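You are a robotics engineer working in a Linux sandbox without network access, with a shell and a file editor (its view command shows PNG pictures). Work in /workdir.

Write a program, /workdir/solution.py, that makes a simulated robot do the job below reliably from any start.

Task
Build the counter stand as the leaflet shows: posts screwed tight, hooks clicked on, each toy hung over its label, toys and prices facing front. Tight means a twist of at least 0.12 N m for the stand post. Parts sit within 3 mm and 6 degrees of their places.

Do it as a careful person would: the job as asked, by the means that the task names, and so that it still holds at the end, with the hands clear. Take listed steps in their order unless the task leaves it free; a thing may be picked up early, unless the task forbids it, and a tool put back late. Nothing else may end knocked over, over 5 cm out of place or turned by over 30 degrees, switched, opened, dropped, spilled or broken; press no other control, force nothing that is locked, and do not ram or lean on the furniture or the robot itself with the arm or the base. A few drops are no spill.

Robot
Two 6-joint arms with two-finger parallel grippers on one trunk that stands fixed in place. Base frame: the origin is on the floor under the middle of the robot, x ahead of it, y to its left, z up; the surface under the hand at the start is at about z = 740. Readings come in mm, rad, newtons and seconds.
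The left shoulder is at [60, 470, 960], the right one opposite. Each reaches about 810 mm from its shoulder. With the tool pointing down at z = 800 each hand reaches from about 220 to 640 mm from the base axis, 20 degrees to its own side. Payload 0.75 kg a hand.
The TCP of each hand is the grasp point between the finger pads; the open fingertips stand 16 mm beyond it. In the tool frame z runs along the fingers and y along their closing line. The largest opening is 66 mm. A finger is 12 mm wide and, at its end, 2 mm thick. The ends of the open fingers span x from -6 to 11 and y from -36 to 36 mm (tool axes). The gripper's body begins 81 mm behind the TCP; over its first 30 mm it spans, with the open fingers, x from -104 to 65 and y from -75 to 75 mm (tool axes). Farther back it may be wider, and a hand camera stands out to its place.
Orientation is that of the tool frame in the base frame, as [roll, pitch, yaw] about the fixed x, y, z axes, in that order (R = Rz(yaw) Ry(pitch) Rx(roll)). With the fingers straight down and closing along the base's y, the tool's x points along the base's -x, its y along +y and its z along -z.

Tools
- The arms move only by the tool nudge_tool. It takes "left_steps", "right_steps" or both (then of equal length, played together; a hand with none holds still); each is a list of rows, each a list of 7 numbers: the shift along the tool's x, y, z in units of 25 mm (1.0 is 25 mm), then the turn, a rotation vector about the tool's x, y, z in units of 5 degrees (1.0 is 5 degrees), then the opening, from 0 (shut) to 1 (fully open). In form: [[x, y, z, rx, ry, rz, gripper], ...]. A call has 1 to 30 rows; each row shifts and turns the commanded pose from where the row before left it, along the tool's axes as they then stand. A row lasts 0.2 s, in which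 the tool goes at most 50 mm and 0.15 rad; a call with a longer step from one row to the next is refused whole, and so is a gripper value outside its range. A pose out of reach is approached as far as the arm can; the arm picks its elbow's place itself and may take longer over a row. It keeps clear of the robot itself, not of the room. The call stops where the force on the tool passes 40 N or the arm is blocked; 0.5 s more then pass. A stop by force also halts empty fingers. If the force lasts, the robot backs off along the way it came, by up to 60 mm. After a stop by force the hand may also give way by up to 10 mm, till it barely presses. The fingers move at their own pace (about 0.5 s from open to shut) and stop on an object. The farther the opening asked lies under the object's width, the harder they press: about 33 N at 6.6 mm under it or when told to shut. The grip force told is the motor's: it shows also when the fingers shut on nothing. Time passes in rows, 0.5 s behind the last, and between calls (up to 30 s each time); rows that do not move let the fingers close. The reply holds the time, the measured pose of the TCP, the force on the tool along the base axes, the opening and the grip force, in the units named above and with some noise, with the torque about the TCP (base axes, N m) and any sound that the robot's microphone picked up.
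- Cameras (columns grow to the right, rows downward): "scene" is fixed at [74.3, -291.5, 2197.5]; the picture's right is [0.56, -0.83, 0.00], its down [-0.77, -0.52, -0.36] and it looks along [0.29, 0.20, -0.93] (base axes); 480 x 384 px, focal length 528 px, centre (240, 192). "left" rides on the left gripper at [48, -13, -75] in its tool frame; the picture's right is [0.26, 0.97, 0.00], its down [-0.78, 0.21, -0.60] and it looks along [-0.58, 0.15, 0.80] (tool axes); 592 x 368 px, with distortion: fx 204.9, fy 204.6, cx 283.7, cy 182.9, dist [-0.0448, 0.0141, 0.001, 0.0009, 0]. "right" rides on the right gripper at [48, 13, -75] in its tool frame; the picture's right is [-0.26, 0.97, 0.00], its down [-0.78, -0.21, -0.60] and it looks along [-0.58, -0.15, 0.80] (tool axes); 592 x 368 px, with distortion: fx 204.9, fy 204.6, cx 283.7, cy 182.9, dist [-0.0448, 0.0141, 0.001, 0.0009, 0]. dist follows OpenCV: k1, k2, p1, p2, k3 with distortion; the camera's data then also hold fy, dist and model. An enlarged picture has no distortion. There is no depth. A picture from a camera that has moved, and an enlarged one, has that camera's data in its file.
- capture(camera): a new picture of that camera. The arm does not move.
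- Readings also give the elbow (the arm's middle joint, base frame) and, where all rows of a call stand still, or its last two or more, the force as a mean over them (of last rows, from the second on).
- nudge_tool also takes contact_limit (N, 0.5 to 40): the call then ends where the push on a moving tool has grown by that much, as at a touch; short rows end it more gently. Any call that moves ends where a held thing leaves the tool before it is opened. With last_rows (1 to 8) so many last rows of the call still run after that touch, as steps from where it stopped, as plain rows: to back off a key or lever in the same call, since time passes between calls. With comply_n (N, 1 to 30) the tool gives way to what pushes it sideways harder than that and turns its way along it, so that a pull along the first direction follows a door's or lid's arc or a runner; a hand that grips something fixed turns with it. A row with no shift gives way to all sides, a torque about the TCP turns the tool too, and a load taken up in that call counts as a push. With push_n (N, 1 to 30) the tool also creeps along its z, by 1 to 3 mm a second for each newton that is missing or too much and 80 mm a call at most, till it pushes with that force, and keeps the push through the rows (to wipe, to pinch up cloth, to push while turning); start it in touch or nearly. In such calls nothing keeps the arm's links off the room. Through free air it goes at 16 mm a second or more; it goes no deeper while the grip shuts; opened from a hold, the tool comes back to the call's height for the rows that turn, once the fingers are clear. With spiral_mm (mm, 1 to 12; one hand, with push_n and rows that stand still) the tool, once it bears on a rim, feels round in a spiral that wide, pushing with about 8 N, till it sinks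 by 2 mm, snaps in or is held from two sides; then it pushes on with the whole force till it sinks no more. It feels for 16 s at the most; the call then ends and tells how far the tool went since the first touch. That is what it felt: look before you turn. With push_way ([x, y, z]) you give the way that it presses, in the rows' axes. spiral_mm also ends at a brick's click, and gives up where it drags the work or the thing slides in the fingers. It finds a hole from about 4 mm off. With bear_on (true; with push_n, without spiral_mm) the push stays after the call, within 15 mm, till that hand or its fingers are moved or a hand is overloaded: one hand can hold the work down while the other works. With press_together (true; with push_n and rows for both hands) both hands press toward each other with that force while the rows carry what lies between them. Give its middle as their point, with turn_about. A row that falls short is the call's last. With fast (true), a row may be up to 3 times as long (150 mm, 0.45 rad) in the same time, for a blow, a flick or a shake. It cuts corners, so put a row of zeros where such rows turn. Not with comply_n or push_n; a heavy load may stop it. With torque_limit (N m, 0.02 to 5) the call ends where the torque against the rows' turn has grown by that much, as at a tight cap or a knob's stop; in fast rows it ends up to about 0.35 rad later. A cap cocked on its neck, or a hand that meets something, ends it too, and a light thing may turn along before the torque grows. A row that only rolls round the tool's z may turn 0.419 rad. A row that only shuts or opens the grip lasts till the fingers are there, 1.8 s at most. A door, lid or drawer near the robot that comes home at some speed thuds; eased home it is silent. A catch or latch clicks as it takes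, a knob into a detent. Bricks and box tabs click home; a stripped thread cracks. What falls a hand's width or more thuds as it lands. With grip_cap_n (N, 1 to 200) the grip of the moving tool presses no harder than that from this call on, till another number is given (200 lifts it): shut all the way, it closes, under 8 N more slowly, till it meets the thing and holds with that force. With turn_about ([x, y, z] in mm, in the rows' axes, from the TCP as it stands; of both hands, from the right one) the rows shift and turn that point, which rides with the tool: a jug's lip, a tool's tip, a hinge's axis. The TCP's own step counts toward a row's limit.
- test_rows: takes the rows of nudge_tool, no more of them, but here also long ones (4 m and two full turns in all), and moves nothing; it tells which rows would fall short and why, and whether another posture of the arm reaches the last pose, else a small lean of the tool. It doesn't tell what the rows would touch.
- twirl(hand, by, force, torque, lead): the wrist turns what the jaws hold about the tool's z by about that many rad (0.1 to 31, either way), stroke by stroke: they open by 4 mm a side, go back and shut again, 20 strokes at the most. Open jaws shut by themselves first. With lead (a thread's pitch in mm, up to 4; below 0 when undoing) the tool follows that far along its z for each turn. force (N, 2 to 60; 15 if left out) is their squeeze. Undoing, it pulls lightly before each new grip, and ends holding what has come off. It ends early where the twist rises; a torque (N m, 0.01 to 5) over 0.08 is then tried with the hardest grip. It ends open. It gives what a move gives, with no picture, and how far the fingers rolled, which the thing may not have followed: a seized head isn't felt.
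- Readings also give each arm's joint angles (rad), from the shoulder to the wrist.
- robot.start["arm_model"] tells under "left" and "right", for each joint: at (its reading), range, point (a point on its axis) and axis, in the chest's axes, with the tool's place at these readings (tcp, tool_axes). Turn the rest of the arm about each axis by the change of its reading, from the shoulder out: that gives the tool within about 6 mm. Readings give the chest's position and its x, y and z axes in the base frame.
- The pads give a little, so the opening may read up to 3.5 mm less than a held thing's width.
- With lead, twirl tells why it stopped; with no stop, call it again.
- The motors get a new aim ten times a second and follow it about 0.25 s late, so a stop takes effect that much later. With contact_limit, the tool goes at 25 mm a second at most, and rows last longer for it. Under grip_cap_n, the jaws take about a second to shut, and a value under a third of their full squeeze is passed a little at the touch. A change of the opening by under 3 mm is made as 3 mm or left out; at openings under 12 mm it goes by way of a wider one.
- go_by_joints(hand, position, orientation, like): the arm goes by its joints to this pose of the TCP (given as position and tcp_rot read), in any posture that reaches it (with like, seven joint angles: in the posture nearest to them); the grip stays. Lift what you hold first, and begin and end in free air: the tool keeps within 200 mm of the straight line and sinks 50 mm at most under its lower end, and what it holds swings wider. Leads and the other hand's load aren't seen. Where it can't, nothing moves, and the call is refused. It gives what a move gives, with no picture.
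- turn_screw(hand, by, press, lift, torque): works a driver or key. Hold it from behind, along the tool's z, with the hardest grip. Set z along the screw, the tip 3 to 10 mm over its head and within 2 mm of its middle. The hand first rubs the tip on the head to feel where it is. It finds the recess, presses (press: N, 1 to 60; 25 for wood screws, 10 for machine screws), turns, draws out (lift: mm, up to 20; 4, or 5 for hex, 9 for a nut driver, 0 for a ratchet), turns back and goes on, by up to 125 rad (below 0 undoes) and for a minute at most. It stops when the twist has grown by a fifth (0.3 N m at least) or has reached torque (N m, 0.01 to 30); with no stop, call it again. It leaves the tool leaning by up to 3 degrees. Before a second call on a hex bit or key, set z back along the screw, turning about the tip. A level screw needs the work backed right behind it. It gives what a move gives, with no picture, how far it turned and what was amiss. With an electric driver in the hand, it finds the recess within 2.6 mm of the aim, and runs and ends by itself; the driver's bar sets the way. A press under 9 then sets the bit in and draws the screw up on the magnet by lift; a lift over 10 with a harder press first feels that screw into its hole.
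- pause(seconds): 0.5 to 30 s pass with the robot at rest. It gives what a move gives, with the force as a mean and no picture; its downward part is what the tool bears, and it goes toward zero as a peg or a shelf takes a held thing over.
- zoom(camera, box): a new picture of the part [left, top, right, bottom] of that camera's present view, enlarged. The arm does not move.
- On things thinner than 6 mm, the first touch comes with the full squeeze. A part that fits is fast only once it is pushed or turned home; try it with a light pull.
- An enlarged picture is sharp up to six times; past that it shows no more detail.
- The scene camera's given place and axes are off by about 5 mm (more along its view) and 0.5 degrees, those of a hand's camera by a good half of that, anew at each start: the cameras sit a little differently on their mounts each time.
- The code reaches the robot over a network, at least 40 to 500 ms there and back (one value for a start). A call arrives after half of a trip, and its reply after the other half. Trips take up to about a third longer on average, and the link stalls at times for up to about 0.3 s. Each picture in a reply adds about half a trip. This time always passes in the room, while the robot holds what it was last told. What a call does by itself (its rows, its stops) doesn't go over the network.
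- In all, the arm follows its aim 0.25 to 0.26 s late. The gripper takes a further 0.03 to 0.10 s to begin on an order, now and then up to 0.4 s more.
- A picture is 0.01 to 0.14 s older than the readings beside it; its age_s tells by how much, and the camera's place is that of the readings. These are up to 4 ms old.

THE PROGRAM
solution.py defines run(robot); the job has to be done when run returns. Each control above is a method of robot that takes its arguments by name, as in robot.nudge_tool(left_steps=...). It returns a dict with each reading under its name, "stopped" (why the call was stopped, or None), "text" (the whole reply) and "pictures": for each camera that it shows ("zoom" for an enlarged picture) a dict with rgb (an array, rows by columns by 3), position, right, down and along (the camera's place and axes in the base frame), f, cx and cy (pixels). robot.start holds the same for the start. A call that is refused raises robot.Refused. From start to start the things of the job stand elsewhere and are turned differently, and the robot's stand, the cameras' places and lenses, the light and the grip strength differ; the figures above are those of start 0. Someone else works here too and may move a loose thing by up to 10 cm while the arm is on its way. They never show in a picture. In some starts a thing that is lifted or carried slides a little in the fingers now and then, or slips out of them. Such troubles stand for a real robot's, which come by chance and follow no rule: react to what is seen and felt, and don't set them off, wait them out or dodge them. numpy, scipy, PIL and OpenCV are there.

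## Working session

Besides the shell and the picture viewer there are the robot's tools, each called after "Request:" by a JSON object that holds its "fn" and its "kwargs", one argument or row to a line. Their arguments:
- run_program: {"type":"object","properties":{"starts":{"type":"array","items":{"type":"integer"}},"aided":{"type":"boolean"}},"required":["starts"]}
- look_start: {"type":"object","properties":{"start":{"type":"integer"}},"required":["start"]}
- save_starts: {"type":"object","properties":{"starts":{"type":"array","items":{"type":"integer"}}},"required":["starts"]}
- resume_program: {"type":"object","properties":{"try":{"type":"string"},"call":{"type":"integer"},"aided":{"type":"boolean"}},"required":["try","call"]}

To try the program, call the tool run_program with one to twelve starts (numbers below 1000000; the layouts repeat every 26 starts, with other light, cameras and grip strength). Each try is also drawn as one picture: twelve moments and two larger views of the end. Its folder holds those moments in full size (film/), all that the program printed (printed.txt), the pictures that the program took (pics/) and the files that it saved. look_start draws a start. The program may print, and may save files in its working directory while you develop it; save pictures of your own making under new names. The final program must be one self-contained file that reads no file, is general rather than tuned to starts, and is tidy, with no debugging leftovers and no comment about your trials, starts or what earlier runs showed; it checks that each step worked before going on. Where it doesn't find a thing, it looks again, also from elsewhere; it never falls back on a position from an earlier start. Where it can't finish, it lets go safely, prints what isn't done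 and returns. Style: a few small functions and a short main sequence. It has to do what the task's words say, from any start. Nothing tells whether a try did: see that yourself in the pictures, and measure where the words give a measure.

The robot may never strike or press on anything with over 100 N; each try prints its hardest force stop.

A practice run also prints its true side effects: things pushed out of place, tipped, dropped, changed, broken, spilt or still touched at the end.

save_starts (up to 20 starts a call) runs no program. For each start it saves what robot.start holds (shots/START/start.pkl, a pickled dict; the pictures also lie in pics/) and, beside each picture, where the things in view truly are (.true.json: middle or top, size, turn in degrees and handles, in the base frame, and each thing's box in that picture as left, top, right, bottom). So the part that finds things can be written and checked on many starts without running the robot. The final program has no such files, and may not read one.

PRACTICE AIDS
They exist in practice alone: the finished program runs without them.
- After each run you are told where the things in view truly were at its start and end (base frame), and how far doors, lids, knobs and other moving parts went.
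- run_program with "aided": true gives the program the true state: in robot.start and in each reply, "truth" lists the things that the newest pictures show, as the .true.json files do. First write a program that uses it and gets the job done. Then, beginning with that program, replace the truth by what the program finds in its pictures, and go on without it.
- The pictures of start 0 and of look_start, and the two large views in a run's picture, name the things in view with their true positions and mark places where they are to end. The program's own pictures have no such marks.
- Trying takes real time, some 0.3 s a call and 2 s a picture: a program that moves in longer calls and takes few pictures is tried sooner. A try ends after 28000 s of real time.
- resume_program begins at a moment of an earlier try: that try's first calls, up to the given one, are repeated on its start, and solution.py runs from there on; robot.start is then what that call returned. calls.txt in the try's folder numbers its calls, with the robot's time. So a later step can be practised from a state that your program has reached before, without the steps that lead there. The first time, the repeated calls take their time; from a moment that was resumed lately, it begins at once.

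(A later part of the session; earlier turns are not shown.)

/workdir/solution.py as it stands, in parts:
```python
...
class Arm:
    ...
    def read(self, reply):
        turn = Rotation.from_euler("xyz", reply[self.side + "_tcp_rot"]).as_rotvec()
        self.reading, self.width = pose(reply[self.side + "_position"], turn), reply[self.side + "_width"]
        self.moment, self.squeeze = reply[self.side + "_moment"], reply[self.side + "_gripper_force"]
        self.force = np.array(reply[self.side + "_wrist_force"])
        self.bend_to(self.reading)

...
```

```bash
cd /workdir && ls && wc -l src/* && cat build.py && cat src/00_head* src/10_geometry*
```

```text
__pycache__
build.py
dev
dry
ed.py
felt.py
fm
lg
mont.py
p_.py
pics
rs.py
runs
shots
solution.py
src
start0
tmp
truthlib.py
    31 src/00_head.py
    67 src/10_geometry.py
   156 src/20_shapes.py
   101 src/30_belief.py
   191 src/40_vision.py
    56 src/45_print.py
   378 src/50_arm.py
   132 src/60_world.py
   225 src/65_survey.py
   162 src/70_kinds.py
   379 src/80_handling.py
   103 src/85_fastening.py
   166 src/87_towing.py
   102 src/90_main.py
  2249 total
import glob,sys
parts=[open(f).read().rstrip('\n') for f in sorted(glob.glob('/workdir/src/*.py'))]
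code='\n\n\n'.join(parts)+'\n'
open('/workdir/dev/sol.py','w').write(code)
extra=''.join('\n\n'+open('/workdir/dev/'+f+'.py').read() for f in sys.argv[1:])
open('/workdir/solution.py','w').write(code+extra)
"""Builds the counter toy stand of the leaflet with two soft arms.

All places (the arms' links, the cameras, the parts) are frames of one Kalman filter, which is fed by fitting the
parts' known outlines to enlarged pictures. Each part is found, picked, handed over if need be, set into its place
and looked at again. Lengths are in mm and angles in rad; a part's front is its -y and its top its +z.
"""
import contextlib
import functools
import itertools
from dataclasses import dataclass

import cv2
import numpy as np
from numpy.lib.stride_tricks import sliding_window_view
from numpy.linalg import inv, norm
from scipy.optimize import linear_sum_assignment
from scipy.spatial import ConvexHull
from scipy.spatial.transform import Rotation

DEG = np.pi / 180
X, Y, Z = np.eye(3)
TABLE = 740.0
RANDOM = np.random.default_rng(0)


class Mishap(Exception):
    """A step did not go as it should."""


class NoWay(Mishap):
    """A move cannot be planned, so nothing has moved."""
# ------------------------------------------------------------------------------------------------------- geometry

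def unit(vector):
    vector = np.asarray(vector, float)
    return vector / (norm(vector, axis=-1, keepdims=True) + 1e-12)


def pose(place=(0, 0, 0), turn=(0, 0, 0)):
    """Rigid transform from a shift and a rotation vector. Like the functions below, it also takes stacks."""
    place, turn = np.broadcast_arrays(place, turn)
    result = np.zeros(place.shape[:-1] + (4, 4))
    result[..., :3, :3] = Rotation.from_rotvec(1.0 * turn.reshape(-1, 3)).as_matrix().reshape(place.shape + (3,))
    result[..., :3, 3], result[..., 3, 3] = place, 1
    return result


def facing(place, z, y):
    """The pose at `place` that has the given z axis, and its y axis as near to `y` as can be."""
    z, x = unit(z), unit(np.cross(y, z))
    top = np.stack(np.broadcast_arrays(x, np.cross(z, x), z, place), -1)
    return np.concatenate([top, 0 * top[..., :1, :] + [0, 0, 0, 1]], -2)


def screw(motion):
    """The pose that a twist (three shifts, three turns) leads to."""
    half = pose(turn=motion[..., 3:] / 2)
    return half @ pose(motion[..., :3], motion[..., 3:] / 2)


def turn_of(transform):
    return Rotation.from_matrix(transform[..., :3, :3]).as_rotvec()


def twist_of(transform):
    turn = turn_of(transform)
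    return np.concatenate([Rotation.from_rotvec(-turn / 2).apply(transform[..., :3, 3]), turn], -1)


def apply(transform, points):
    moved = np.atleast_2d(points) @ transform[..., :3, :3].swapaxes(-1, -2) + transform[..., None, :3, 3]
    return moved[..., 0, :] if np.ndim(points) == 1 else moved


def adjoint(transform):
    """The matrix that takes twists from the transform's inner axes to its outer ones."""
    x, y, z = transform[:3, 3]
    result = np.zeros((6, 6))
    result[:3, :3] = result[3:, 3:] = transform[:3, :3]
    result[:3, 3:] = np.array([[0, -z, y], [z, 0, -x], [-y, x, 0]]) @ transform[:3, :3]
    return result


def line(start, end, step):
    """Poses along the straight line from one pose to another, both included, about `step` mm apart."""
    shift, turn = end[:3, 3] - start[:3, 3], turn_of(inv(start) @ end)
    part = np.linspace(0, 1, 2 + int(max(norm(shift), 330 * norm(turn)) / step))[:, None]
    return pose(part * shift) @ start @ pose(turn=part * turn)


def compass(count):
    """Level unit vectors all round."""
    return apply(pose(turn=np.arange(count)[:, None] * 2 * np.pi / count * Z), X)


def scatter(shift, turn):
    """Covariance of a twist, from standard deviations in mm and in degrees."""
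    return np.diag(np.r_[np.ones(3) * shift, np.ones(3) * turn * DEG] ** 2)
```

```bash
cd /workdir && python build.py dbg x e1 && ls -la solution.py && python -c "import ast;ast.parse(open('solution.py').read())" && df -h . | tail -1
```

```text
-rw-r--r-- 1 agent agent 123943 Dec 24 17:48 solution.py
/dev/vda        252G   22G   60G  27% /
```

Request:
{"fn": "run_program", "kwargs": {
  "starts": [90,91,97,73,100,77,80,85,87,92,79,82]
}}

```text
start 90: the program ran to its end; ended at 3499 s after 1752 calls; force stops 0; side effects: none; picture: runs/043_start90/film.png
truly, at the start (base frame, mm): stand base middle [541.0, 55.0, 752.0], turned -19.0 degrees; hook bar middle [288.0, 44.0, 765.0], turned 95.0 degrees; yellow toy card middle [536.0, 269.0, 751.0], turned -9.0 degrees; blue toy card middle [431.0, 329.0, 751.0], turned 119.0 degrees; green toy card middle [242.0, 515.0, 754.0], turned -169.0 degrees; pink toy card middle [329.0, 441.0, 751.0], turned -85.0 degrees; price ticket holder middle [446.0, -157.0, 753.0], turned -70.0 degrees; price ticket holder middle [367.0, -119.0, 753.0], turned -35.0 degrees; price ticket holder middle [328.0, -224.0, 753.0], turned 105.0 degrees; price ticket holder middle [243.0, -215.0, 753.0], turned 82.0 degrees; header sign middle [218.0, 100.0, 770.0], turned -90.0 degrees; stand post middle [480.0, 447.0, 864.0], turned -82.0 degrees; stand post middle [491.0, 371.0, 864.0], turned -82.0 degrees; display hook middle [473.0, -230.0, 782.0], turned -88.0 degrees; display hook middle [475.0, -276.0, 782.0], turned -88.0 degrees; display hook middle [477.0, -322.0, 782.0], turned -88.0 degrees
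truly, at the end (base frame, mm): stand base middle [476.0, 189.0, 752.0], turned -78.0 degrees; hook bar middle [515.0, 197.0, 917.0], turned -78.0 degrees; yellow toy card middle [439.0, 311.0, 853.0], turned -79.0 degrees; blue toy card middle [455.0, 228.0, 853.0], turned -78.0 degrees; green toy card middle [472.0, 145.0, 853.0], turned -79.0 degrees; pink toy card middle [489.0, 62.0, 853.0], turned -79.0 degrees; price ticket holder middle [400.0, 304.0, 940.0], turned -78.0 degrees; price ticket holder middle [435.0, 137.0, 940.0], turned -78.0 degrees; price ticket holder middle [451.0, 55.0, 940.0], turned -79.0 degrees; price ticket holder middle [417.0, 220.0, 940.0], turned -78.0 degrees; header sign middle [517.0, 198.0, 977.0], turned 102.0 degrees; stand post middle [552.0, 29.0, 862.0], turned 138.0 degrees; stand post middle [482.0, 366.0, 862.0], turned -45.0 degrees; display hook middle [442.0, 312.0, 918.0], turned -78.0 degrees; display hook middle [493.0, 63.0, 918.0], turned -79.0 degrees; display hook middle [476.0, 146.0, 918.0], turned -78.0 degrees
Mishap: the right hand is held up
Mishap: the right arm cannot follow a straight line here
Mishap: the left hand is held up
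Mishap: the left hand is held up
Mishap: the left hand is held up
Mishap: the toy card is not where it was
Mishap: the toy card does not show in the fingers
Mishap: the toy card does not sit in its seat
The stand is built.

start 91: the program ran to its end; ended at 3328 s after 1658 calls; force stops 0; side effects: none; picture: runs/043_start91/film.png
truly, at the start (base frame, mm): stand base middle [544.0, -32.0, 752.0], turned -89.0 degrees; hook bar middle [410.0, 29.0, 765.0], turned 90.0 degrees; yellow toy card middle [576.0, 170.0, 761.0], turned -17.0 degrees; blue toy card middle [303.0, 379.0, 771.0], turned 110.0 degrees; green toy card middle [539.0, 480.0, 751.0], turned 67.0 degrees; pink toy card middle [472.0, 313.0, 751.0], turned 143.0 degrees; price ticket holder middle [447.0, -452.0, 753.0], turned 179.0 degrees; price ticket holder middle [288.0, -499.0, 753.0], turned 15.0 degrees; price ticket holder middle [348.0, -229.0, 753.0], turned -39.0 degrees; price ticket holder middle [276.0, -346.0, 753.0], turned -15.0 degrees; header sign middle [334.0, -1.0, 770.0], turned -94.0 degrees; stand post middle [599.0, 359.0, 864.0], turned -51.0 degrees; stand post middle [647.0, 300.0, 864.0], turned -51.0 degrees; display hook middle [506.0, -266.0, 782.0], turned -90.0 degrees; display hook middle [506.0, -312.0, 782.0], turned -90.0 degrees; display hook middle [506.0, -358.0, 782.0], turned -90.0 degrees
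truly, at the end (base frame, mm): stand base middle [496.0, 0.0, 752.0], turned -106.0 degrees; hook bar middle [534.0, -11.0, 917.0], turned -106.0 degrees; yellow toy card middle [521.0, 125.0, 853.0], turned -106.0 degrees; blue toy card middle [495.0, 44.0, 853.0], turned -105.0 degrees; green toy card middle [473.0, -38.0, 853.0], turned -107.0 degrees; pink toy card middle [450.0, -120.0, 853.0], turned -106.0 degrees; price ticket holder middle [482.0, 136.0, 940.0], turned -106.0 degrees; price ticket holder middle [435.0, -27.0, 940.0], turned -106.0 degrees; price ticket holder middle [459.0, 54.0, 940.0], turned -106.0 degrees; price ticket holder middle [412.0, -109.0, 940.0], turned -106.0 degrees; header sign middle [536.0, -12.0, 977.0], turned -106.0 degrees; stand post middle [584.0, 153.0, 862.0], turned -163.0 degrees; stand post middle [488.0, -177.0, 862.0], turned -151.0 degrees; display hook middle [523.0, 125.0, 918.0], turned -106.0 degrees; display hook middle [499.0, 43.0, 918.0], turned -106.0 degrees; display hook middle [476.0, -39.0, 918.0], turned -106.0 degrees
Mishap: the toy card does not show in the fingers
Mishap: the toy card does not show in the fingers
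Mishap: the toy card does not show in the fingers
The stand is built.

start 97: the program ran to its end; ended at 4062 s after 1612 calls; force stops 0; side effects: ps toy4 on the floor; picture: runs/043_start97/film.png
truly, at the start (base frame, mm): stand base middle [531.0, 7.0, 752.0], turned 87.0 degrees; hook bar middle [394.0, -28.0, 765.0], turned 89.0 degrees; yellow toy card middle [465.0, 281.0, 751.0], turned -106.0 degrees; blue toy card middle [481.0, 499.0, 751.0], turned -47.0 degrees; green toy card middle [259.0, 384.0, 754.0], turned -76.0 degrees; pink toy card middle [278.0, 470.0, 754.0], turned -160.0 degrees; price ticket holder middle [320.0, -31.0, 753.0], turned -109.0 degrees; price ticket holder middle [385.0, -298.0, 753.0], turned -46.0 degrees; price ticket holder middle [316.0, -424.0, 753.0], turned -3.0 degrees; price ticket holder middle [314.0, -182.0, 753.0], turned 132.0 degrees; header sign middle [260.0, 41.0, 770.0], turned -88.0 degrees; stand post middle [609.0, 359.0, 864.0], turned -107.0 degrees; stand post middle [587.0, 286.0, 864.0], turned -107.0 degrees; display hook middle [573.0, -234.0, 766.0], turned 103.0 degrees; display hook middle [525.0, -305.0, 782.0], turned -96.0 degrees; display hook middle [520.0, -351.0, 782.0], turned -96.0 degrees
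truly, at the end (base frame, mm): stand base middle [460.0, 35.0, 752.0], turned -103.0 degrees; hook bar middle [499.0, 26.0, 917.0], turned -103.0 degrees; yellow toy card middle [479.0, 162.0, 853.0], turned -103.0 degrees; blue toy card middle [459.0, 79.0, 853.0], turned -103.0 degrees; green toy card middle [439.0, -3.0, 853.0], turned -104.0 degrees; pink toy card middle [72.0, 618.0, 11.0], turned 7.0 degrees; price ticket holder middle [336.0, -507.0, 753.0], turned 37.0 degrees; price ticket holder middle [385.0, -298.0, 753.0], turned -46.0 degrees; price ticket holder middle [316.0, -424.0, 753.0], turned -3.0 degrees; price ticket holder middle [314.0, -182.0, 753.0], turned 132.0 degrees; header sign middle [607.0, 483.0, 770.0], turned 37.0 degrees; stand post middle [461.0, -142.0, 862.0], turned 175.0 degrees; stand post middle [541.0, 193.0, 862.0], turned -138.0 degrees; display hook middle [422.0, -87.0, 918.0], turned -103.0 degrees; display hook middle [482.0, 161.0, 918.0], turned -103.0 degrees; display hook middle [462.0, 79.0, 918.0], turned -103.0 degrees
Mishap: the toy card is not where it was
Mishap: the toy card does not show in the fingers
Mishap: the toy card is nowhere to be seen
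Mishap: the toy card is nowhere to be seen
Mishap: the toy card is nowhere to be seen
Mishap: the toy card is nowhere to be seen
Mishap: the toy card is nowhere to be seen
Not done: toy card, price holder, price holder, price holder, price holder, header

start 73: the program ran to its end; ended at 3625 s after 1575 calls; force stops 0; side effects: none; picture: runs/043_start73/film.png
truly, at the start (base frame, mm): stand base middle [525.0, -50.0, 752.0], turned -90.0 degrees; hook bar middle [410.0, -50.0, 765.0], turned -90.0 degrees; yellow toy card middle [685.0, 230.0, 751.0], turned -174.0 degrees; blue toy card middle [386.0, 428.0, 752.0], turned 34.0 degrees; green toy card middle [271.0, 207.0, 751.0], turned 92.0 degrees; pink toy card middle [458.0, 420.0, 751.0], turned 150.0 degrees; price ticket holder middle [329.0, -289.0, 753.0], turned -174.0 degrees; price ticket holder middle [392.0, -362.0, 753.0], turned -170.0 degrees; price ticket holder middle [455.0, -449.0, 753.0], turned 139.0 degrees; price ticket holder middle [630.0, -227.0, 753.0], turned 57.0 degrees; header sign middle [322.0, -50.0, 770.0], turned -90.0 degrees; stand post middle [585.0, 313.0, 864.0], turned -90.0 degrees; stand post middle [585.0, 237.0, 864.0], turned -90.0 degrees; display hook middle [556.0, -316.0, 782.0], turned -90.0 degrees; display hook middle [556.0, -362.0, 782.0], turned -90.0 degrees; display hook middle [556.0, -408.0, 782.0], turned -90.0 degrees
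truly, at the end (base frame, mm): stand base middle [502.0, -55.0, 752.0], turned -98.0 degrees; hook bar middle [542.0, -61.0, 917.0], turned -98.0 degrees; yellow toy card middle [511.0, 72.0, 853.0], turned -99.0 degrees; blue toy card middle [496.0, -11.0, 853.0], turned -98.0 degrees; green toy card middle [483.0, -95.0, 853.0], turned -98.0 degrees; pink toy card middle [471.0, -179.0, 853.0], turned -98.0 degrees; price ticket holder middle [470.0, 78.0, 940.0], turned -98.0 degrees; price ticket holder middle [446.0, -90.0, 940.0], turned -98.0 degrees; price ticket holder middle [458.0, -6.0, 940.0], turned -98.0 degrees; price ticket holder middle [434.0, -174.0, 940.0], turned -98.0 degrees; header sign middle [544.0, -61.0, 977.0], turned -98.0 degrees; stand post middle [519.0, -231.0, 862.0], turned 178.0 degrees; stand post middle [568.0, 109.0, 862.0], turned -176.0 degrees; display hook middle [512.0, 72.0, 918.0], turned -98.0 degrees; display hook middle [488.0, -96.0, 918.0], turned -98.0 degrees; display hook middle [500.0, -12.0, 918.0], turned -98.0 degrees
Mishap: the hook is not where it was
Mishap: the fingers missed the hook
Mishap: the hook is not where it was
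Mishap: the toy card does not show in the fingers
The stand is built.

start 100: the program ran to its end; ended at 3017 s after 1511 calls; force stops 0; side effects: ps card holder was pushed out of place; picture: runs/043_start100/film.png
truly, at the start (base frame, mm): stand base middle [676.0, 176.0, 752.0], turned 175.0 degrees; hook bar middle [436.0, 46.0, 765.0], turned -86.0 degrees; yellow toy card middle [446.0, 579.0, 751.0], turned -69.0 degrees; blue toy card middle [393.0, 43.0, 752.0], turned 56.0 degrees; green toy card middle [486.0, 432.0, 770.0], turned -95.0 degrees; pink toy card middle [535.0, 439.0, 751.0], turned 175.0 degrees; price ticket holder middle [582.0, -443.0, 753.0], turned -176.0 degrees; price ticket holder middle [367.0, -66.0, 753.0], turned 74.0 degrees; price ticket holder middle [413.0, -236.0, 753.0], turned 118.0 degrees; price ticket holder middle [570.0, -125.0, 753.0], turned 128.0 degrees; header sign middle [298.0, 166.0, 770.0], turned -93.0 degrees; stand post middle [623.0, 428.0, 864.0], turned -75.0 degrees; stand post middle [642.0, 354.0, 864.0], turned -75.0 degrees; display hook middle [567.0, -196.0, 782.0], turned -110.0 degrees; display hook middle [551.0, -239.0, 782.0], turned -110.0 degrees; display hook middle [535.0, -283.0, 782.0], turned -110.0 degrees
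truly, at the end (base frame, mm): stand base middle [470.0, 16.0, 752.0], turned -102.0 degrees; hook bar middle [509.0, 9.0, 917.0], turned -102.0 degrees; yellow toy card middle [484.0, 144.0, 853.0], turned -102.0 degrees; blue toy card middle [468.0, 60.0, 853.0], turned -102.0 degrees; green toy card middle [462.0, 351.0, 751.0], turned -171.0 degrees; pink toy card middle [434.0, -106.0, 853.0], turned -102.0 degrees; price ticket holder middle [582.0, -443.0, 753.0], turned -176.0 degrees; price ticket holder middle [449.0, -421.0, 753.0], turned -114.0 degrees; price ticket holder middle [413.0, -236.0, 753.0], turned 118.0 degrees; price ticket holder middle [570.0, -125.0, 753.0], turned 128.0 degrees; header sign middle [672.0, 516.0, 770.0], turned 137.0 degrees; stand post middle [477.0, -160.0, 862.0], turned -82.0 degrees; stand post middle [545.0, 177.0, 862.0], turned 179.0 degrees; display hook middle [487.0, 143.0, 918.0], turned -102.0 degrees; display hook middle [470.0, 60.0, 918.0], turned -102.0 degrees; display hook middle [453.0, -23.0, 918.0], turned -101.0 degrees
Mishap: the toy card is not where it was
Mishap: the toy card is not where it was
Mishap: the left hand is held up
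Mishap: the toy card is not where it was
Mishap: the toy card does not show in the fingers
Mishap: the toy card does not show in the fingers
Mishap: no hand gets at the toy card
Mishap: no hand gets at the toy card
Mishap: no hand gets at the toy card
Mishap: no hand gets at the toy card
Mishap: no hand gets at the toy card
Not done: toy card, price holder, price holder, price holder, price holder, header

start 77: the program ran to its end; ended at 3416 s after 1528 calls; force stops 0; side effects: ps sign on the floor; picture: runs/043_start77/film.png
truly, at the start (base frame, mm): stand base middle [491.0, 70.0, 752.0], turned -88.0 degrees; hook bar middle [349.0, 101.0, 765.0], turned -90.0 degrees; yellow toy card middle [372.0, 595.0, 751.0], turned 137.0 degrees; blue toy card middle [474.0, 433.0, 751.0], turned -5.0 degrees; green toy card middle [446.0, 352.0, 751.0], turned 9.0 degrees; pink toy card middle [259.0, 435.0, 756.0], turned -165.0 degrees; price ticket holder middle [285.0, -331.0, 753.0], turned 135.0 degrees; price ticket holder middle [291.0, -177.0, 753.0], turned -86.0 degrees; price ticket holder middle [235.0, -210.0, 753.0], turned 131.0 degrees; price ticket holder middle [355.0, -197.0, 753.0], turned -29.0 degrees; header sign middle [263.0, 80.0, 770.0], turned -81.0 degrees; stand post middle [604.0, 391.0, 864.0], turned -107.0 degrees; stand post middle [583.0, 318.0, 864.0], turned -107.0 degrees; display hook middle [506.0, -166.0, 782.0], turned -90.0 degrees; display hook middle [506.0, -212.0, 782.0], turned -90.0 degrees; display hook middle [506.0, -258.0, 782.0], turned -90.0 degrees
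truly, at the end (base frame, mm): stand base middle [488.0, 72.0, 752.0], turned -87.0 degrees; hook bar middle [528.0, 74.0, 917.0], turned -87.0 degrees; yellow toy card middle [469.0, 199.0, 853.0], turned -88.0 degrees; blue toy card middle [475.0, -425.0, 751.0], turned 130.0 degrees; green toy card middle [552.0, -389.0, 751.0], turned 142.0 degrees; pink toy card middle [259.0, 435.0, 756.0], turned -165.0 degrees; price ticket holder middle [285.0, -331.0, 753.0], turned 135.0 degrees; price ticket holder middle [291.0, -177.0, 753.0], turned -86.0 degrees; price ticket holder middle [235.0, -210.0, 753.0], turned 131.0 degrees; price ticket holder middle [355.0, -197.0, 753.0], turned -29.0 degrees; stand post middle [521.0, 246.0, 862.0], turned 141.0 degrees; stand post middle [539.0, -98.0, 862.0], turned -49.0 degrees; display hook middle [473.0, 199.0, 918.0], turned -87.0 degrees; display hook middle [478.0, 115.0, 918.0], turned -88.0 degrees; display hook middle [482.0, 29.0, 918.0], turned -87.0 degrees; display hook middle [487.0, -55.0, 918.0], turned -88.0 degrees
Mishap: stopped in row 10 (left hand): the held thing left the tool; the commanded pose is now the measured one
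Mishap: the post is not where it was
Mishap: the toy card does not show in the fingers
Mishap: the left hand is held up
Mishap: no grip gets the toy card to its seat
Mishap: the toy card does not show in the fingers
Mishap: the toy card is not where it was
Mishap: the toy card is not where it was
Mishap: the left hand is held up
Not done: toy card, toy card, toy card, price holder, price holder, price holder, price holder, header

start 80: the program ran to its end; ended at 1432 s after 606 calls; force stops 0; side effects: none; picture: runs/043_start80/film.png
truly, at the start (base frame, mm): stand base middle [506.0, 27.0, 752.0], turned -100.0 degrees; hook bar middle [647.0, -58.0, 765.0], turned 90.0 degrees; yellow toy card middle [500.0, 290.0, 751.0], turned 120.0 degrees; blue toy card middle [706.0, 357.0, 751.0], turned -124.0 degrees; green toy card middle [668.0, 438.0, 751.0], turned -154.0 degrees; pink toy card middle [292.0, 450.0, 751.0], turned 145.0 degrees; price ticket holder middle [553.0, -407.0, 753.0], turned 2.0 degrees; price ticket holder middle [339.0, -171.0, 753.0], turned -11.0 degrees; price ticket holder middle [409.0, -341.0, 753.0], turned -115.0 degrees; price ticket holder middle [465.0, -315.0, 753.0], turned 90.0 degrees; header sign middle [335.0, 98.0, 770.0], turned 78.0 degrees; stand post middle [536.0, 447.0, 864.0], turned -106.0 degrees; stand post middle [515.0, 374.0, 864.0], turned -106.0 degrees; display hook middle [536.0, -225.0, 769.0], turned -89.0 degrees; display hook middle [556.0, -262.0, 782.0], turned -90.0 degrees; display hook middle [556.0, -308.0, 782.0], turned -90.0 degrees
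truly, at the end (base frame, mm): stand base middle [510.0, 27.0, 752.0], turned -100.0 degrees; hook bar middle [583.0, -62.0, 763.0], turned -169.0 degrees; yellow toy card middle [500.0, 290.0, 751.0], turned 120.0 degrees; blue toy card middle [706.0, 357.0, 751.0], turned -124.0 degrees; green toy card middle [668.0, 438.0, 751.0], turned -154.0 degrees; pink toy card middle [292.0, 450.0, 751.0], turned 145.0 degrees; price ticket holder middle [553.0, -407.0, 753.0], turned 2.0 degrees; price ticket holder middle [317.0, -169.0, 753.0], turned 0.0 degrees; price ticket holder middle [406.0, -341.0, 753.0], turned -106.0 degrees; price ticket holder middle [425.0, -327.0, 753.0], turned 98.0 degrees; header sign middle [335.0, 98.0, 770.0], turned 78.0 degrees; stand post middle [581.0, 190.0, 862.0], turned -24.0 degrees; stand post middle [522.0, -149.0, 862.0], turned 174.0 degrees; display hook middle [360.0, -204.0, 766.0], turned 10.0 degrees; display hook middle [350.0, -168.0, 765.0], turned -30.0 degrees; display hook middle [434.0, -274.0, 782.0], turned -53.0 degrees
Mishap: stopped in row 15 (right hand): the held thing left the tool; the commanded pose is now the measured one
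Mishap: no hand gets at the bar
Mishap: no hand gets at the bar
Mishap: no hand gets at the bar
Mishap: no hand gets at the bar
Mishap: no hand gets at the bar
Mishap: no hand gets at the bar
Not done: bar, hook, hook, hook, hook, toy card, toy card, toy card, toy card, price holder, price holder, price holder, price holder, header

start 85: the program ran to its end; ended at 3146 s after 1748 calls; force stops 0; side effects: none; picture: runs/043_start85/film.png
truly, at the start (base frame, mm): stand base middle [475.0, 60.0, 752.0], turned -90.0 degrees; hook bar middle [371.0, -46.0, 765.0], turned 88.0 degrees; yellow toy card middle [687.0, 131.0, 751.0], turned -165.0 degrees; blue toy card middle [642.0, 87.0, 752.0], turned 106.0 degrees; green toy card middle [454.0, 361.0, 751.0], turned 93.0 degrees; pink toy card middle [664.0, 363.0, 751.0], turned 135.0 degrees; price ticket holder middle [332.0, -284.0, 753.0], turned -108.0 degrees; price ticket holder middle [423.0, -469.0, 753.0], turned -61.0 degrees; price ticket holder middle [592.0, -273.0, 753.0], turned 85.0 degrees; price ticket holder middle [376.0, -323.0, 753.0], turned 92.0 degrees; header sign middle [265.0, 25.0, 770.0], turned -86.0 degrees; stand post middle [535.0, 413.0, 864.0], turned -90.0 degrees; stand post middle [535.0, 337.0, 864.0], turned -90.0 degrees; display hook middle [469.0, -243.0, 782.0], turned -76.0 degrees; display hook middle [480.0, -288.0, 782.0], turned -76.0 degrees; display hook middle [491.0, -333.0, 782.0], turned -76.0 degrees
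truly, at the end (base frame, mm): stand base middle [471.0, 53.0, 752.0], turned -92.0 degrees; hook bar middle [511.0, 52.0, 917.0], turned -92.0 degrees; yellow toy card middle [464.0, 181.0, 853.0], turned -92.0 degrees; blue toy card middle [655.0, 57.0, 751.0], turned 64.0 degrees; green toy card middle [454.0, 361.0, 751.0], turned 93.0 degrees; pink toy card middle [664.0, 363.0, 751.0], turned 135.0 degrees; price ticket holder middle [332.0, -284.0, 753.0], turned -108.0 degrees; price ticket holder middle [423.0, -469.0, 753.0], turned -61.0 degrees; price ticket holder middle [592.0, -273.0, 753.0], turned 85.0 degrees; price ticket holder middle [376.0, -323.0, 753.0], turned 92.0 degrees; header sign middle [265.0, 25.0, 770.0], turned -86.0 degrees; stand post middle [508.0, -120.0, 862.0], turned 160.0 degrees; stand post middle [519.0, 224.0, 862.0], turned 159.0 degrees; display hook middle [467.0, 181.0, 918.0], turned -92.0 degrees; display hook middle [459.0, -74.0, 918.0], turned -91.0 degrees; display hook middle [461.0, 11.0, 918.0], turned -92.0 degrees
Mishap: the fingers lose the post
Mishap: the fingers lose the post
Mishap: the fingers lose the post
Mishap: stopped in row 8 (right hand): the held thing left the tool; the commanded pose is now the measured one
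Mishap: the toy card does not show in the fingers
Mishap: no hand gets at the toy card
Mishap: no hand gets at the toy card
Mishap: no hand gets at the toy card
Mishap: no hand gets at the toy card
Mishap: no hand gets at the toy card
Mishap: no hand gets at the toy card
Not done: toy card, toy card, toy card, price holder, price holder, price holder, price holder, header

start 87: the program ran to its end; ended at 3564 s after 1679 calls; force stops 0; side effects: none; picture: runs/043_start87/film.png
truly, at the start (base frame, mm): stand base middle [522.0, 50.0, 752.0], turned -89.0 degrees; hook bar middle [410.0, 50.0, 765.0], turned -90.0 degrees; yellow toy card middle [355.0, 254.0, 754.0], turned -63.0 degrees; blue toy card middle [582.0, 369.0, 751.0], turned 117.0 degrees; green toy card middle [279.0, 280.0, 758.0], turned 103.0 degrees; pink toy card middle [369.0, 559.0, 751.0], turned -16.0 degrees; price ticket holder middle [652.0, -329.0, 753.0], turned 177.0 degrees; price ticket holder middle [308.0, -421.0, 753.0], turned -13.0 degrees; price ticket holder middle [475.0, -440.0, 753.0], turned 22.0 degrees; price ticket holder middle [383.0, -329.0, 753.0], turned -68.0 degrees; header sign middle [325.0, -44.0, 770.0], turned -97.0 degrees; stand post middle [697.0, 342.0, 864.0], turned -67.0 degrees; stand post middle [727.0, 272.0, 864.0], turned -67.0 degrees; display hook middle [519.0, -207.0, 782.0], turned -77.0 degrees; display hook middle [530.0, -251.0, 782.0], turned -77.0 degrees; display hook middle [540.0, -296.0, 782.0], turned -77.0 degrees
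truly, at the end (base frame, mm): stand base middle [518.0, 51.0, 752.0], turned -90.0 degrees; hook bar middle [558.0, 51.0, 917.0], turned -90.0 degrees; yellow toy card middle [506.0, 179.0, 853.0], turned -90.0 degrees; blue toy card middle [508.0, 94.0, 853.0], turned -90.0 degrees; green toy card middle [47.0, 179.0, 57.0], turned -108.0 degrees; pink toy card middle [505.0, -76.0, 853.0], turned -90.0 degrees; price ticket holder middle [652.0, -329.0, 753.0], turned 177.0 degrees; price ticket holder middle [308.0, -421.0, 753.0], turned -13.0 degrees; price ticket holder middle [475.0, -440.0, 753.0], turned 22.0 degrees; price ticket holder middle [383.0, -329.0, 753.0], turned -68.0 degrees; header sign middle [325.0, -44.0, 770.0], turned -97.0 degrees; stand post middle [560.0, -121.0, 862.0], turned 169.0 degrees; stand post middle [561.0, 223.0, 862.0], turned -71.0 degrees; display hook middle [510.0, 179.0, 918.0], turned -90.0 degrees; display hook middle [510.0, 94.0, 918.0], turned -90.0 degrees; display hook middle [510.0, 9.0, 918.0], turned -90.0 degrees
Mishap: the toy card is not where it was
Mishap: the toy card is not where it was
Mishap: the toy card does not show in the fingers
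Mishap: the toy card is nowhere to be seen
Mishap: the toy card is nowhere to be seen
Mishap: the toy card is nowhere to be seen
Mishap: the toy card is nowhere to be seen
Mishap: the toy card is nowhere to be seen
Not done: toy card, price holder, price holder, price holder, price holder, header

start 92: the program ran to its end; ended at 1321 s after 708 calls; force stops 0; side effects: none; picture: runs/043_start92/film.png
truly, at the start (base frame, mm): stand base middle [498.0, 40.0, 752.0], turned -86.0 degrees; hook bar middle [347.0, 41.0, 765.0], turned 84.0 degrees; yellow toy card middle [601.0, 518.0, 751.0], turned 113.0 degrees; blue toy card middle [424.0, 554.0, 751.0], turned 161.0 degrees; green toy card middle [261.0, 461.0, 755.0], turned -165.0 degrees; pink toy card middle [349.0, 543.0, 766.0], turned 127.0 degrees; price ticket holder middle [355.0, -407.0, 753.0], turned 81.0 degrees; price ticket holder middle [437.0, -246.0, 753.0], turned -16.0 degrees; price ticket holder middle [452.0, -328.0, 753.0], turned -111.0 degrees; price ticket holder middle [392.0, -380.0, 753.0], turned 88.0 degrees; header sign middle [256.0, 104.0, 770.0], turned -94.0 degrees; stand post middle [454.0, 369.0, 864.0], turned -79.0 degrees; stand post middle [468.0, 294.0, 864.0], turned -79.0 degrees; display hook middle [535.0, -242.0, 782.0], turned -90.0 degrees; display hook middle [535.0, -288.0, 782.0], turned -90.0 degrees; display hook middle [535.0, -334.0, 782.0], turned -90.0 degrees
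truly, at the end (base frame, mm): stand base middle [498.0, 40.0, 752.0], turned -87.0 degrees; hook bar middle [347.0, 41.0, 765.0], turned 84.0 degrees; yellow toy card middle [601.0, 518.0, 751.0], turned 113.0 degrees; blue toy card middle [424.0, 554.0, 751.0], turned 161.0 degrees; green toy card middle [261.0, 461.0, 755.0], turned -165.0 degrees; pink toy card middle [349.0, 543.0, 766.0], turned 127.0 degrees; price ticket holder middle [355.0, -407.0, 753.0], turned 81.0 degrees; price ticket holder middle [437.0, -246.0, 753.0], turned -16.0 degrees; price ticket holder middle [452.0, -328.0, 753.0], turned -111.0 degrees; price ticket holder middle [392.0, -380.0, 753.0], turned 88.0 degrees; header sign middle [256.0, 104.0, 770.0], turned -94.0 degrees; stand post middle [474.0, 123.0, 862.0], turned -74.0 degrees; stand post middle [531.0, 214.0, 862.0], turned -102.0 degrees; display hook middle [535.0, -242.0, 782.0], turned -90.0 degrees; display hook middle [535.0, -288.0, 782.0], turned -90.0 degrees; display hook middle [535.0, -334.0, 782.0], turned -90.0 degrees
Mishap: stopped in row 13 (left hand): the held thing left the tool; the commanded pose is now the measured one
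Mishap: the post is nowhere to be seen
Mishap: the post is nowhere to be seen
Mishap: the post is nowhere to be seen
Mishap: the post is nowhere to be seen
Mishap: the post is nowhere to be seen
Mishap: the post is nowhere to be seen
Not done: post, bar, hook, hook, hook, hook, toy card, toy card, toy card, toy card, price holder, price holder, price holder, price holder, header

start 79: the program ran to its end; ended at 1668 s after 899 calls; force stops 0; side effects: none; picture: runs/043_start79/film.png
truly, at the start (base frame, mm): stand base middle [542.0, 37.0, 752.0], turned -80.0 degrees; hook bar middle [412.0, 102.0, 765.0], turned -91.0 degrees; yellow toy card middle [520.0, 385.0, 755.0], turned -119.0 degrees; blue toy card middle [464.0, 498.0, 758.0], turned 43.0 degrees; green toy card middle [575.0, 271.0, 751.0], turned -83.0 degrees; pink toy card middle [326.0, 353.0, 751.0], turned 88.0 degrees; price ticket holder middle [627.0, -431.0, 753.0], turned -99.0 degrees; price ticket holder middle [507.0, -310.0, 753.0], turned 109.0 degrees; price ticket holder middle [432.0, -378.0, 753.0], turned 175.0 degrees; price ticket holder middle [414.0, -224.0, 753.0], turned -153.0 degrees; header sign middle [355.0, -18.0, 770.0], turned -90.0 degrees; stand post middle [686.0, 418.0, 864.0], turned -84.0 degrees; stand post middle [694.0, 342.0, 864.0], turned -84.0 degrees; display hook middle [606.0, -216.0, 782.0], turned -90.0 degrees; display hook middle [606.0, -262.0, 782.0], turned -90.0 degrees; display hook middle [606.0, -308.0, 782.0], turned -90.0 degrees
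truly, at the end (base frame, mm): stand base middle [544.0, 37.0, 752.0], turned -80.0 degrees; hook bar middle [648.0, 178.0, 760.0], turned 50.0 degrees; yellow toy card middle [520.0, 385.0, 755.0], turned -119.0 degrees; blue toy card middle [464.0, 498.0, 758.0], turned 43.0 degrees; green toy card middle [566.0, 585.0, 751.0], turned -137.0 degrees; pink toy card middle [326.0, 353.0, 751.0], turned 88.0 degrees; price ticket holder middle [627.0, -431.0, 753.0], turned -99.0 degrees; price ticket holder middle [497.0, -313.0, 745.0], turned 110.0 degrees; price ticket holder middle [432.0, -378.0, 753.0], turned 175.0 degrees; price ticket holder middle [414.0, -224.0, 753.0], turned -153.0 degrees; header sign middle [355.0, -18.0, 770.0], turned -90.0 degrees; stand post middle [615.0, -126.0, 862.0], turned 155.0 degrees; stand post middle [557.0, 213.0, 862.0], turned -72.0 degrees; display hook middle [511.0, -208.0, 782.0], turned -74.0 degrees; display hook middle [523.0, -254.0, 782.0], turned -74.0 degrees; display hook middle [535.0, -297.0, 782.0], turned -74.0 degrees
Mishap: the bar does not show in the fingers
Mishap: the bar jams
Mishap: the bar does not sit in its seat
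Mishap: no hand gets at the bar
Mishap: no hand gets at the bar
Mishap: no hand gets at the bar
Mishap: no hand gets at the bar
Not done: bar, hook, hook, hook, hook, toy card, toy card, toy card, toy card, price holder, price holder, price holder, price holder, header

start 82: the program ran to its end; ended at 2747 s after 1388 calls; force stops 0; side effects: none; picture: runs/043_start82/film.png
truly, at the start (base frame, mm): stand base middle [490.0, -8.0, 752.0], turned -100.0 degrees; hook bar middle [326.0, -54.0, 765.0], turned -90.0 degrees; yellow toy card middle [559.0, 501.0, 751.0], turned 169.0 degrees; blue toy card middle [445.0, 487.0, 751.0], turned 174.0 degrees; green toy card middle [700.0, 289.0, 751.0], turned -99.0 degrees; pink toy card middle [309.0, 528.0, 751.0], turned 42.0 degrees; price ticket holder middle [224.0, 23.0, 753.0], turned 97.0 degrees; price ticket holder middle [315.0, -485.0, 753.0], turned -156.0 degrees; price ticket holder middle [347.0, -405.0, 753.0], turned 25.0 degrees; price ticket holder middle [285.0, -290.0, 753.0], turned -158.0 degrees; header sign middle [276.0, -28.0, 770.0], turned -89.0 degrees; stand post middle [498.0, 325.0, 864.0], turned -73.0 degrees; stand post middle [520.0, 252.0, 864.0], turned -73.0 degrees; display hook middle [497.0, -318.0, 782.0], turned -76.0 degrees; display hook middle [508.0, -362.0, 782.0], turned -76.0 degrees; display hook middle [520.0, -407.0, 782.0], turned -76.0 degrees
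truly, at the end (base frame, mm): stand base middle [493.0, -7.0, 752.0], turned -101.0 degrees; hook bar middle [532.0, -14.0, 917.0], turned -101.0 degrees; yellow toy card middle [506.0, 120.0, 853.0], turned -101.0 degrees; blue toy card middle [489.0, 37.0, 853.0], turned -101.0 degrees; green toy card middle [474.0, -47.0, 853.0], turned -100.0 degrees; pink toy card middle [455.0, -130.0, 853.0], turned -99.0 degrees; price ticket holder middle [434.0, -40.0, 940.0], turned -101.0 degrees; price ticket holder middle [467.0, 127.0, 940.0], turned -101.0 degrees; price ticket holder middle [451.0, 45.0, 940.0], turned -101.0 degrees; price ticket holder middle [419.0, -123.0, 940.0], turned -100.0 degrees; header sign middle [535.0, -15.0, 977.0], turned -101.0 degrees; stand post middle [502.0, -184.0, 862.0], turned 160.0 degrees; stand post middle [566.0, 154.0, 862.0], turned -101.0 degrees; display hook middle [508.0, 120.0, 918.0], turned -101.0 degrees; display hook middle [493.0, 37.0, 918.0], turned -101.0 degrees; display hook middle [476.0, -47.0, 918.0], turned -100.0 degrees
The stand is built.
```

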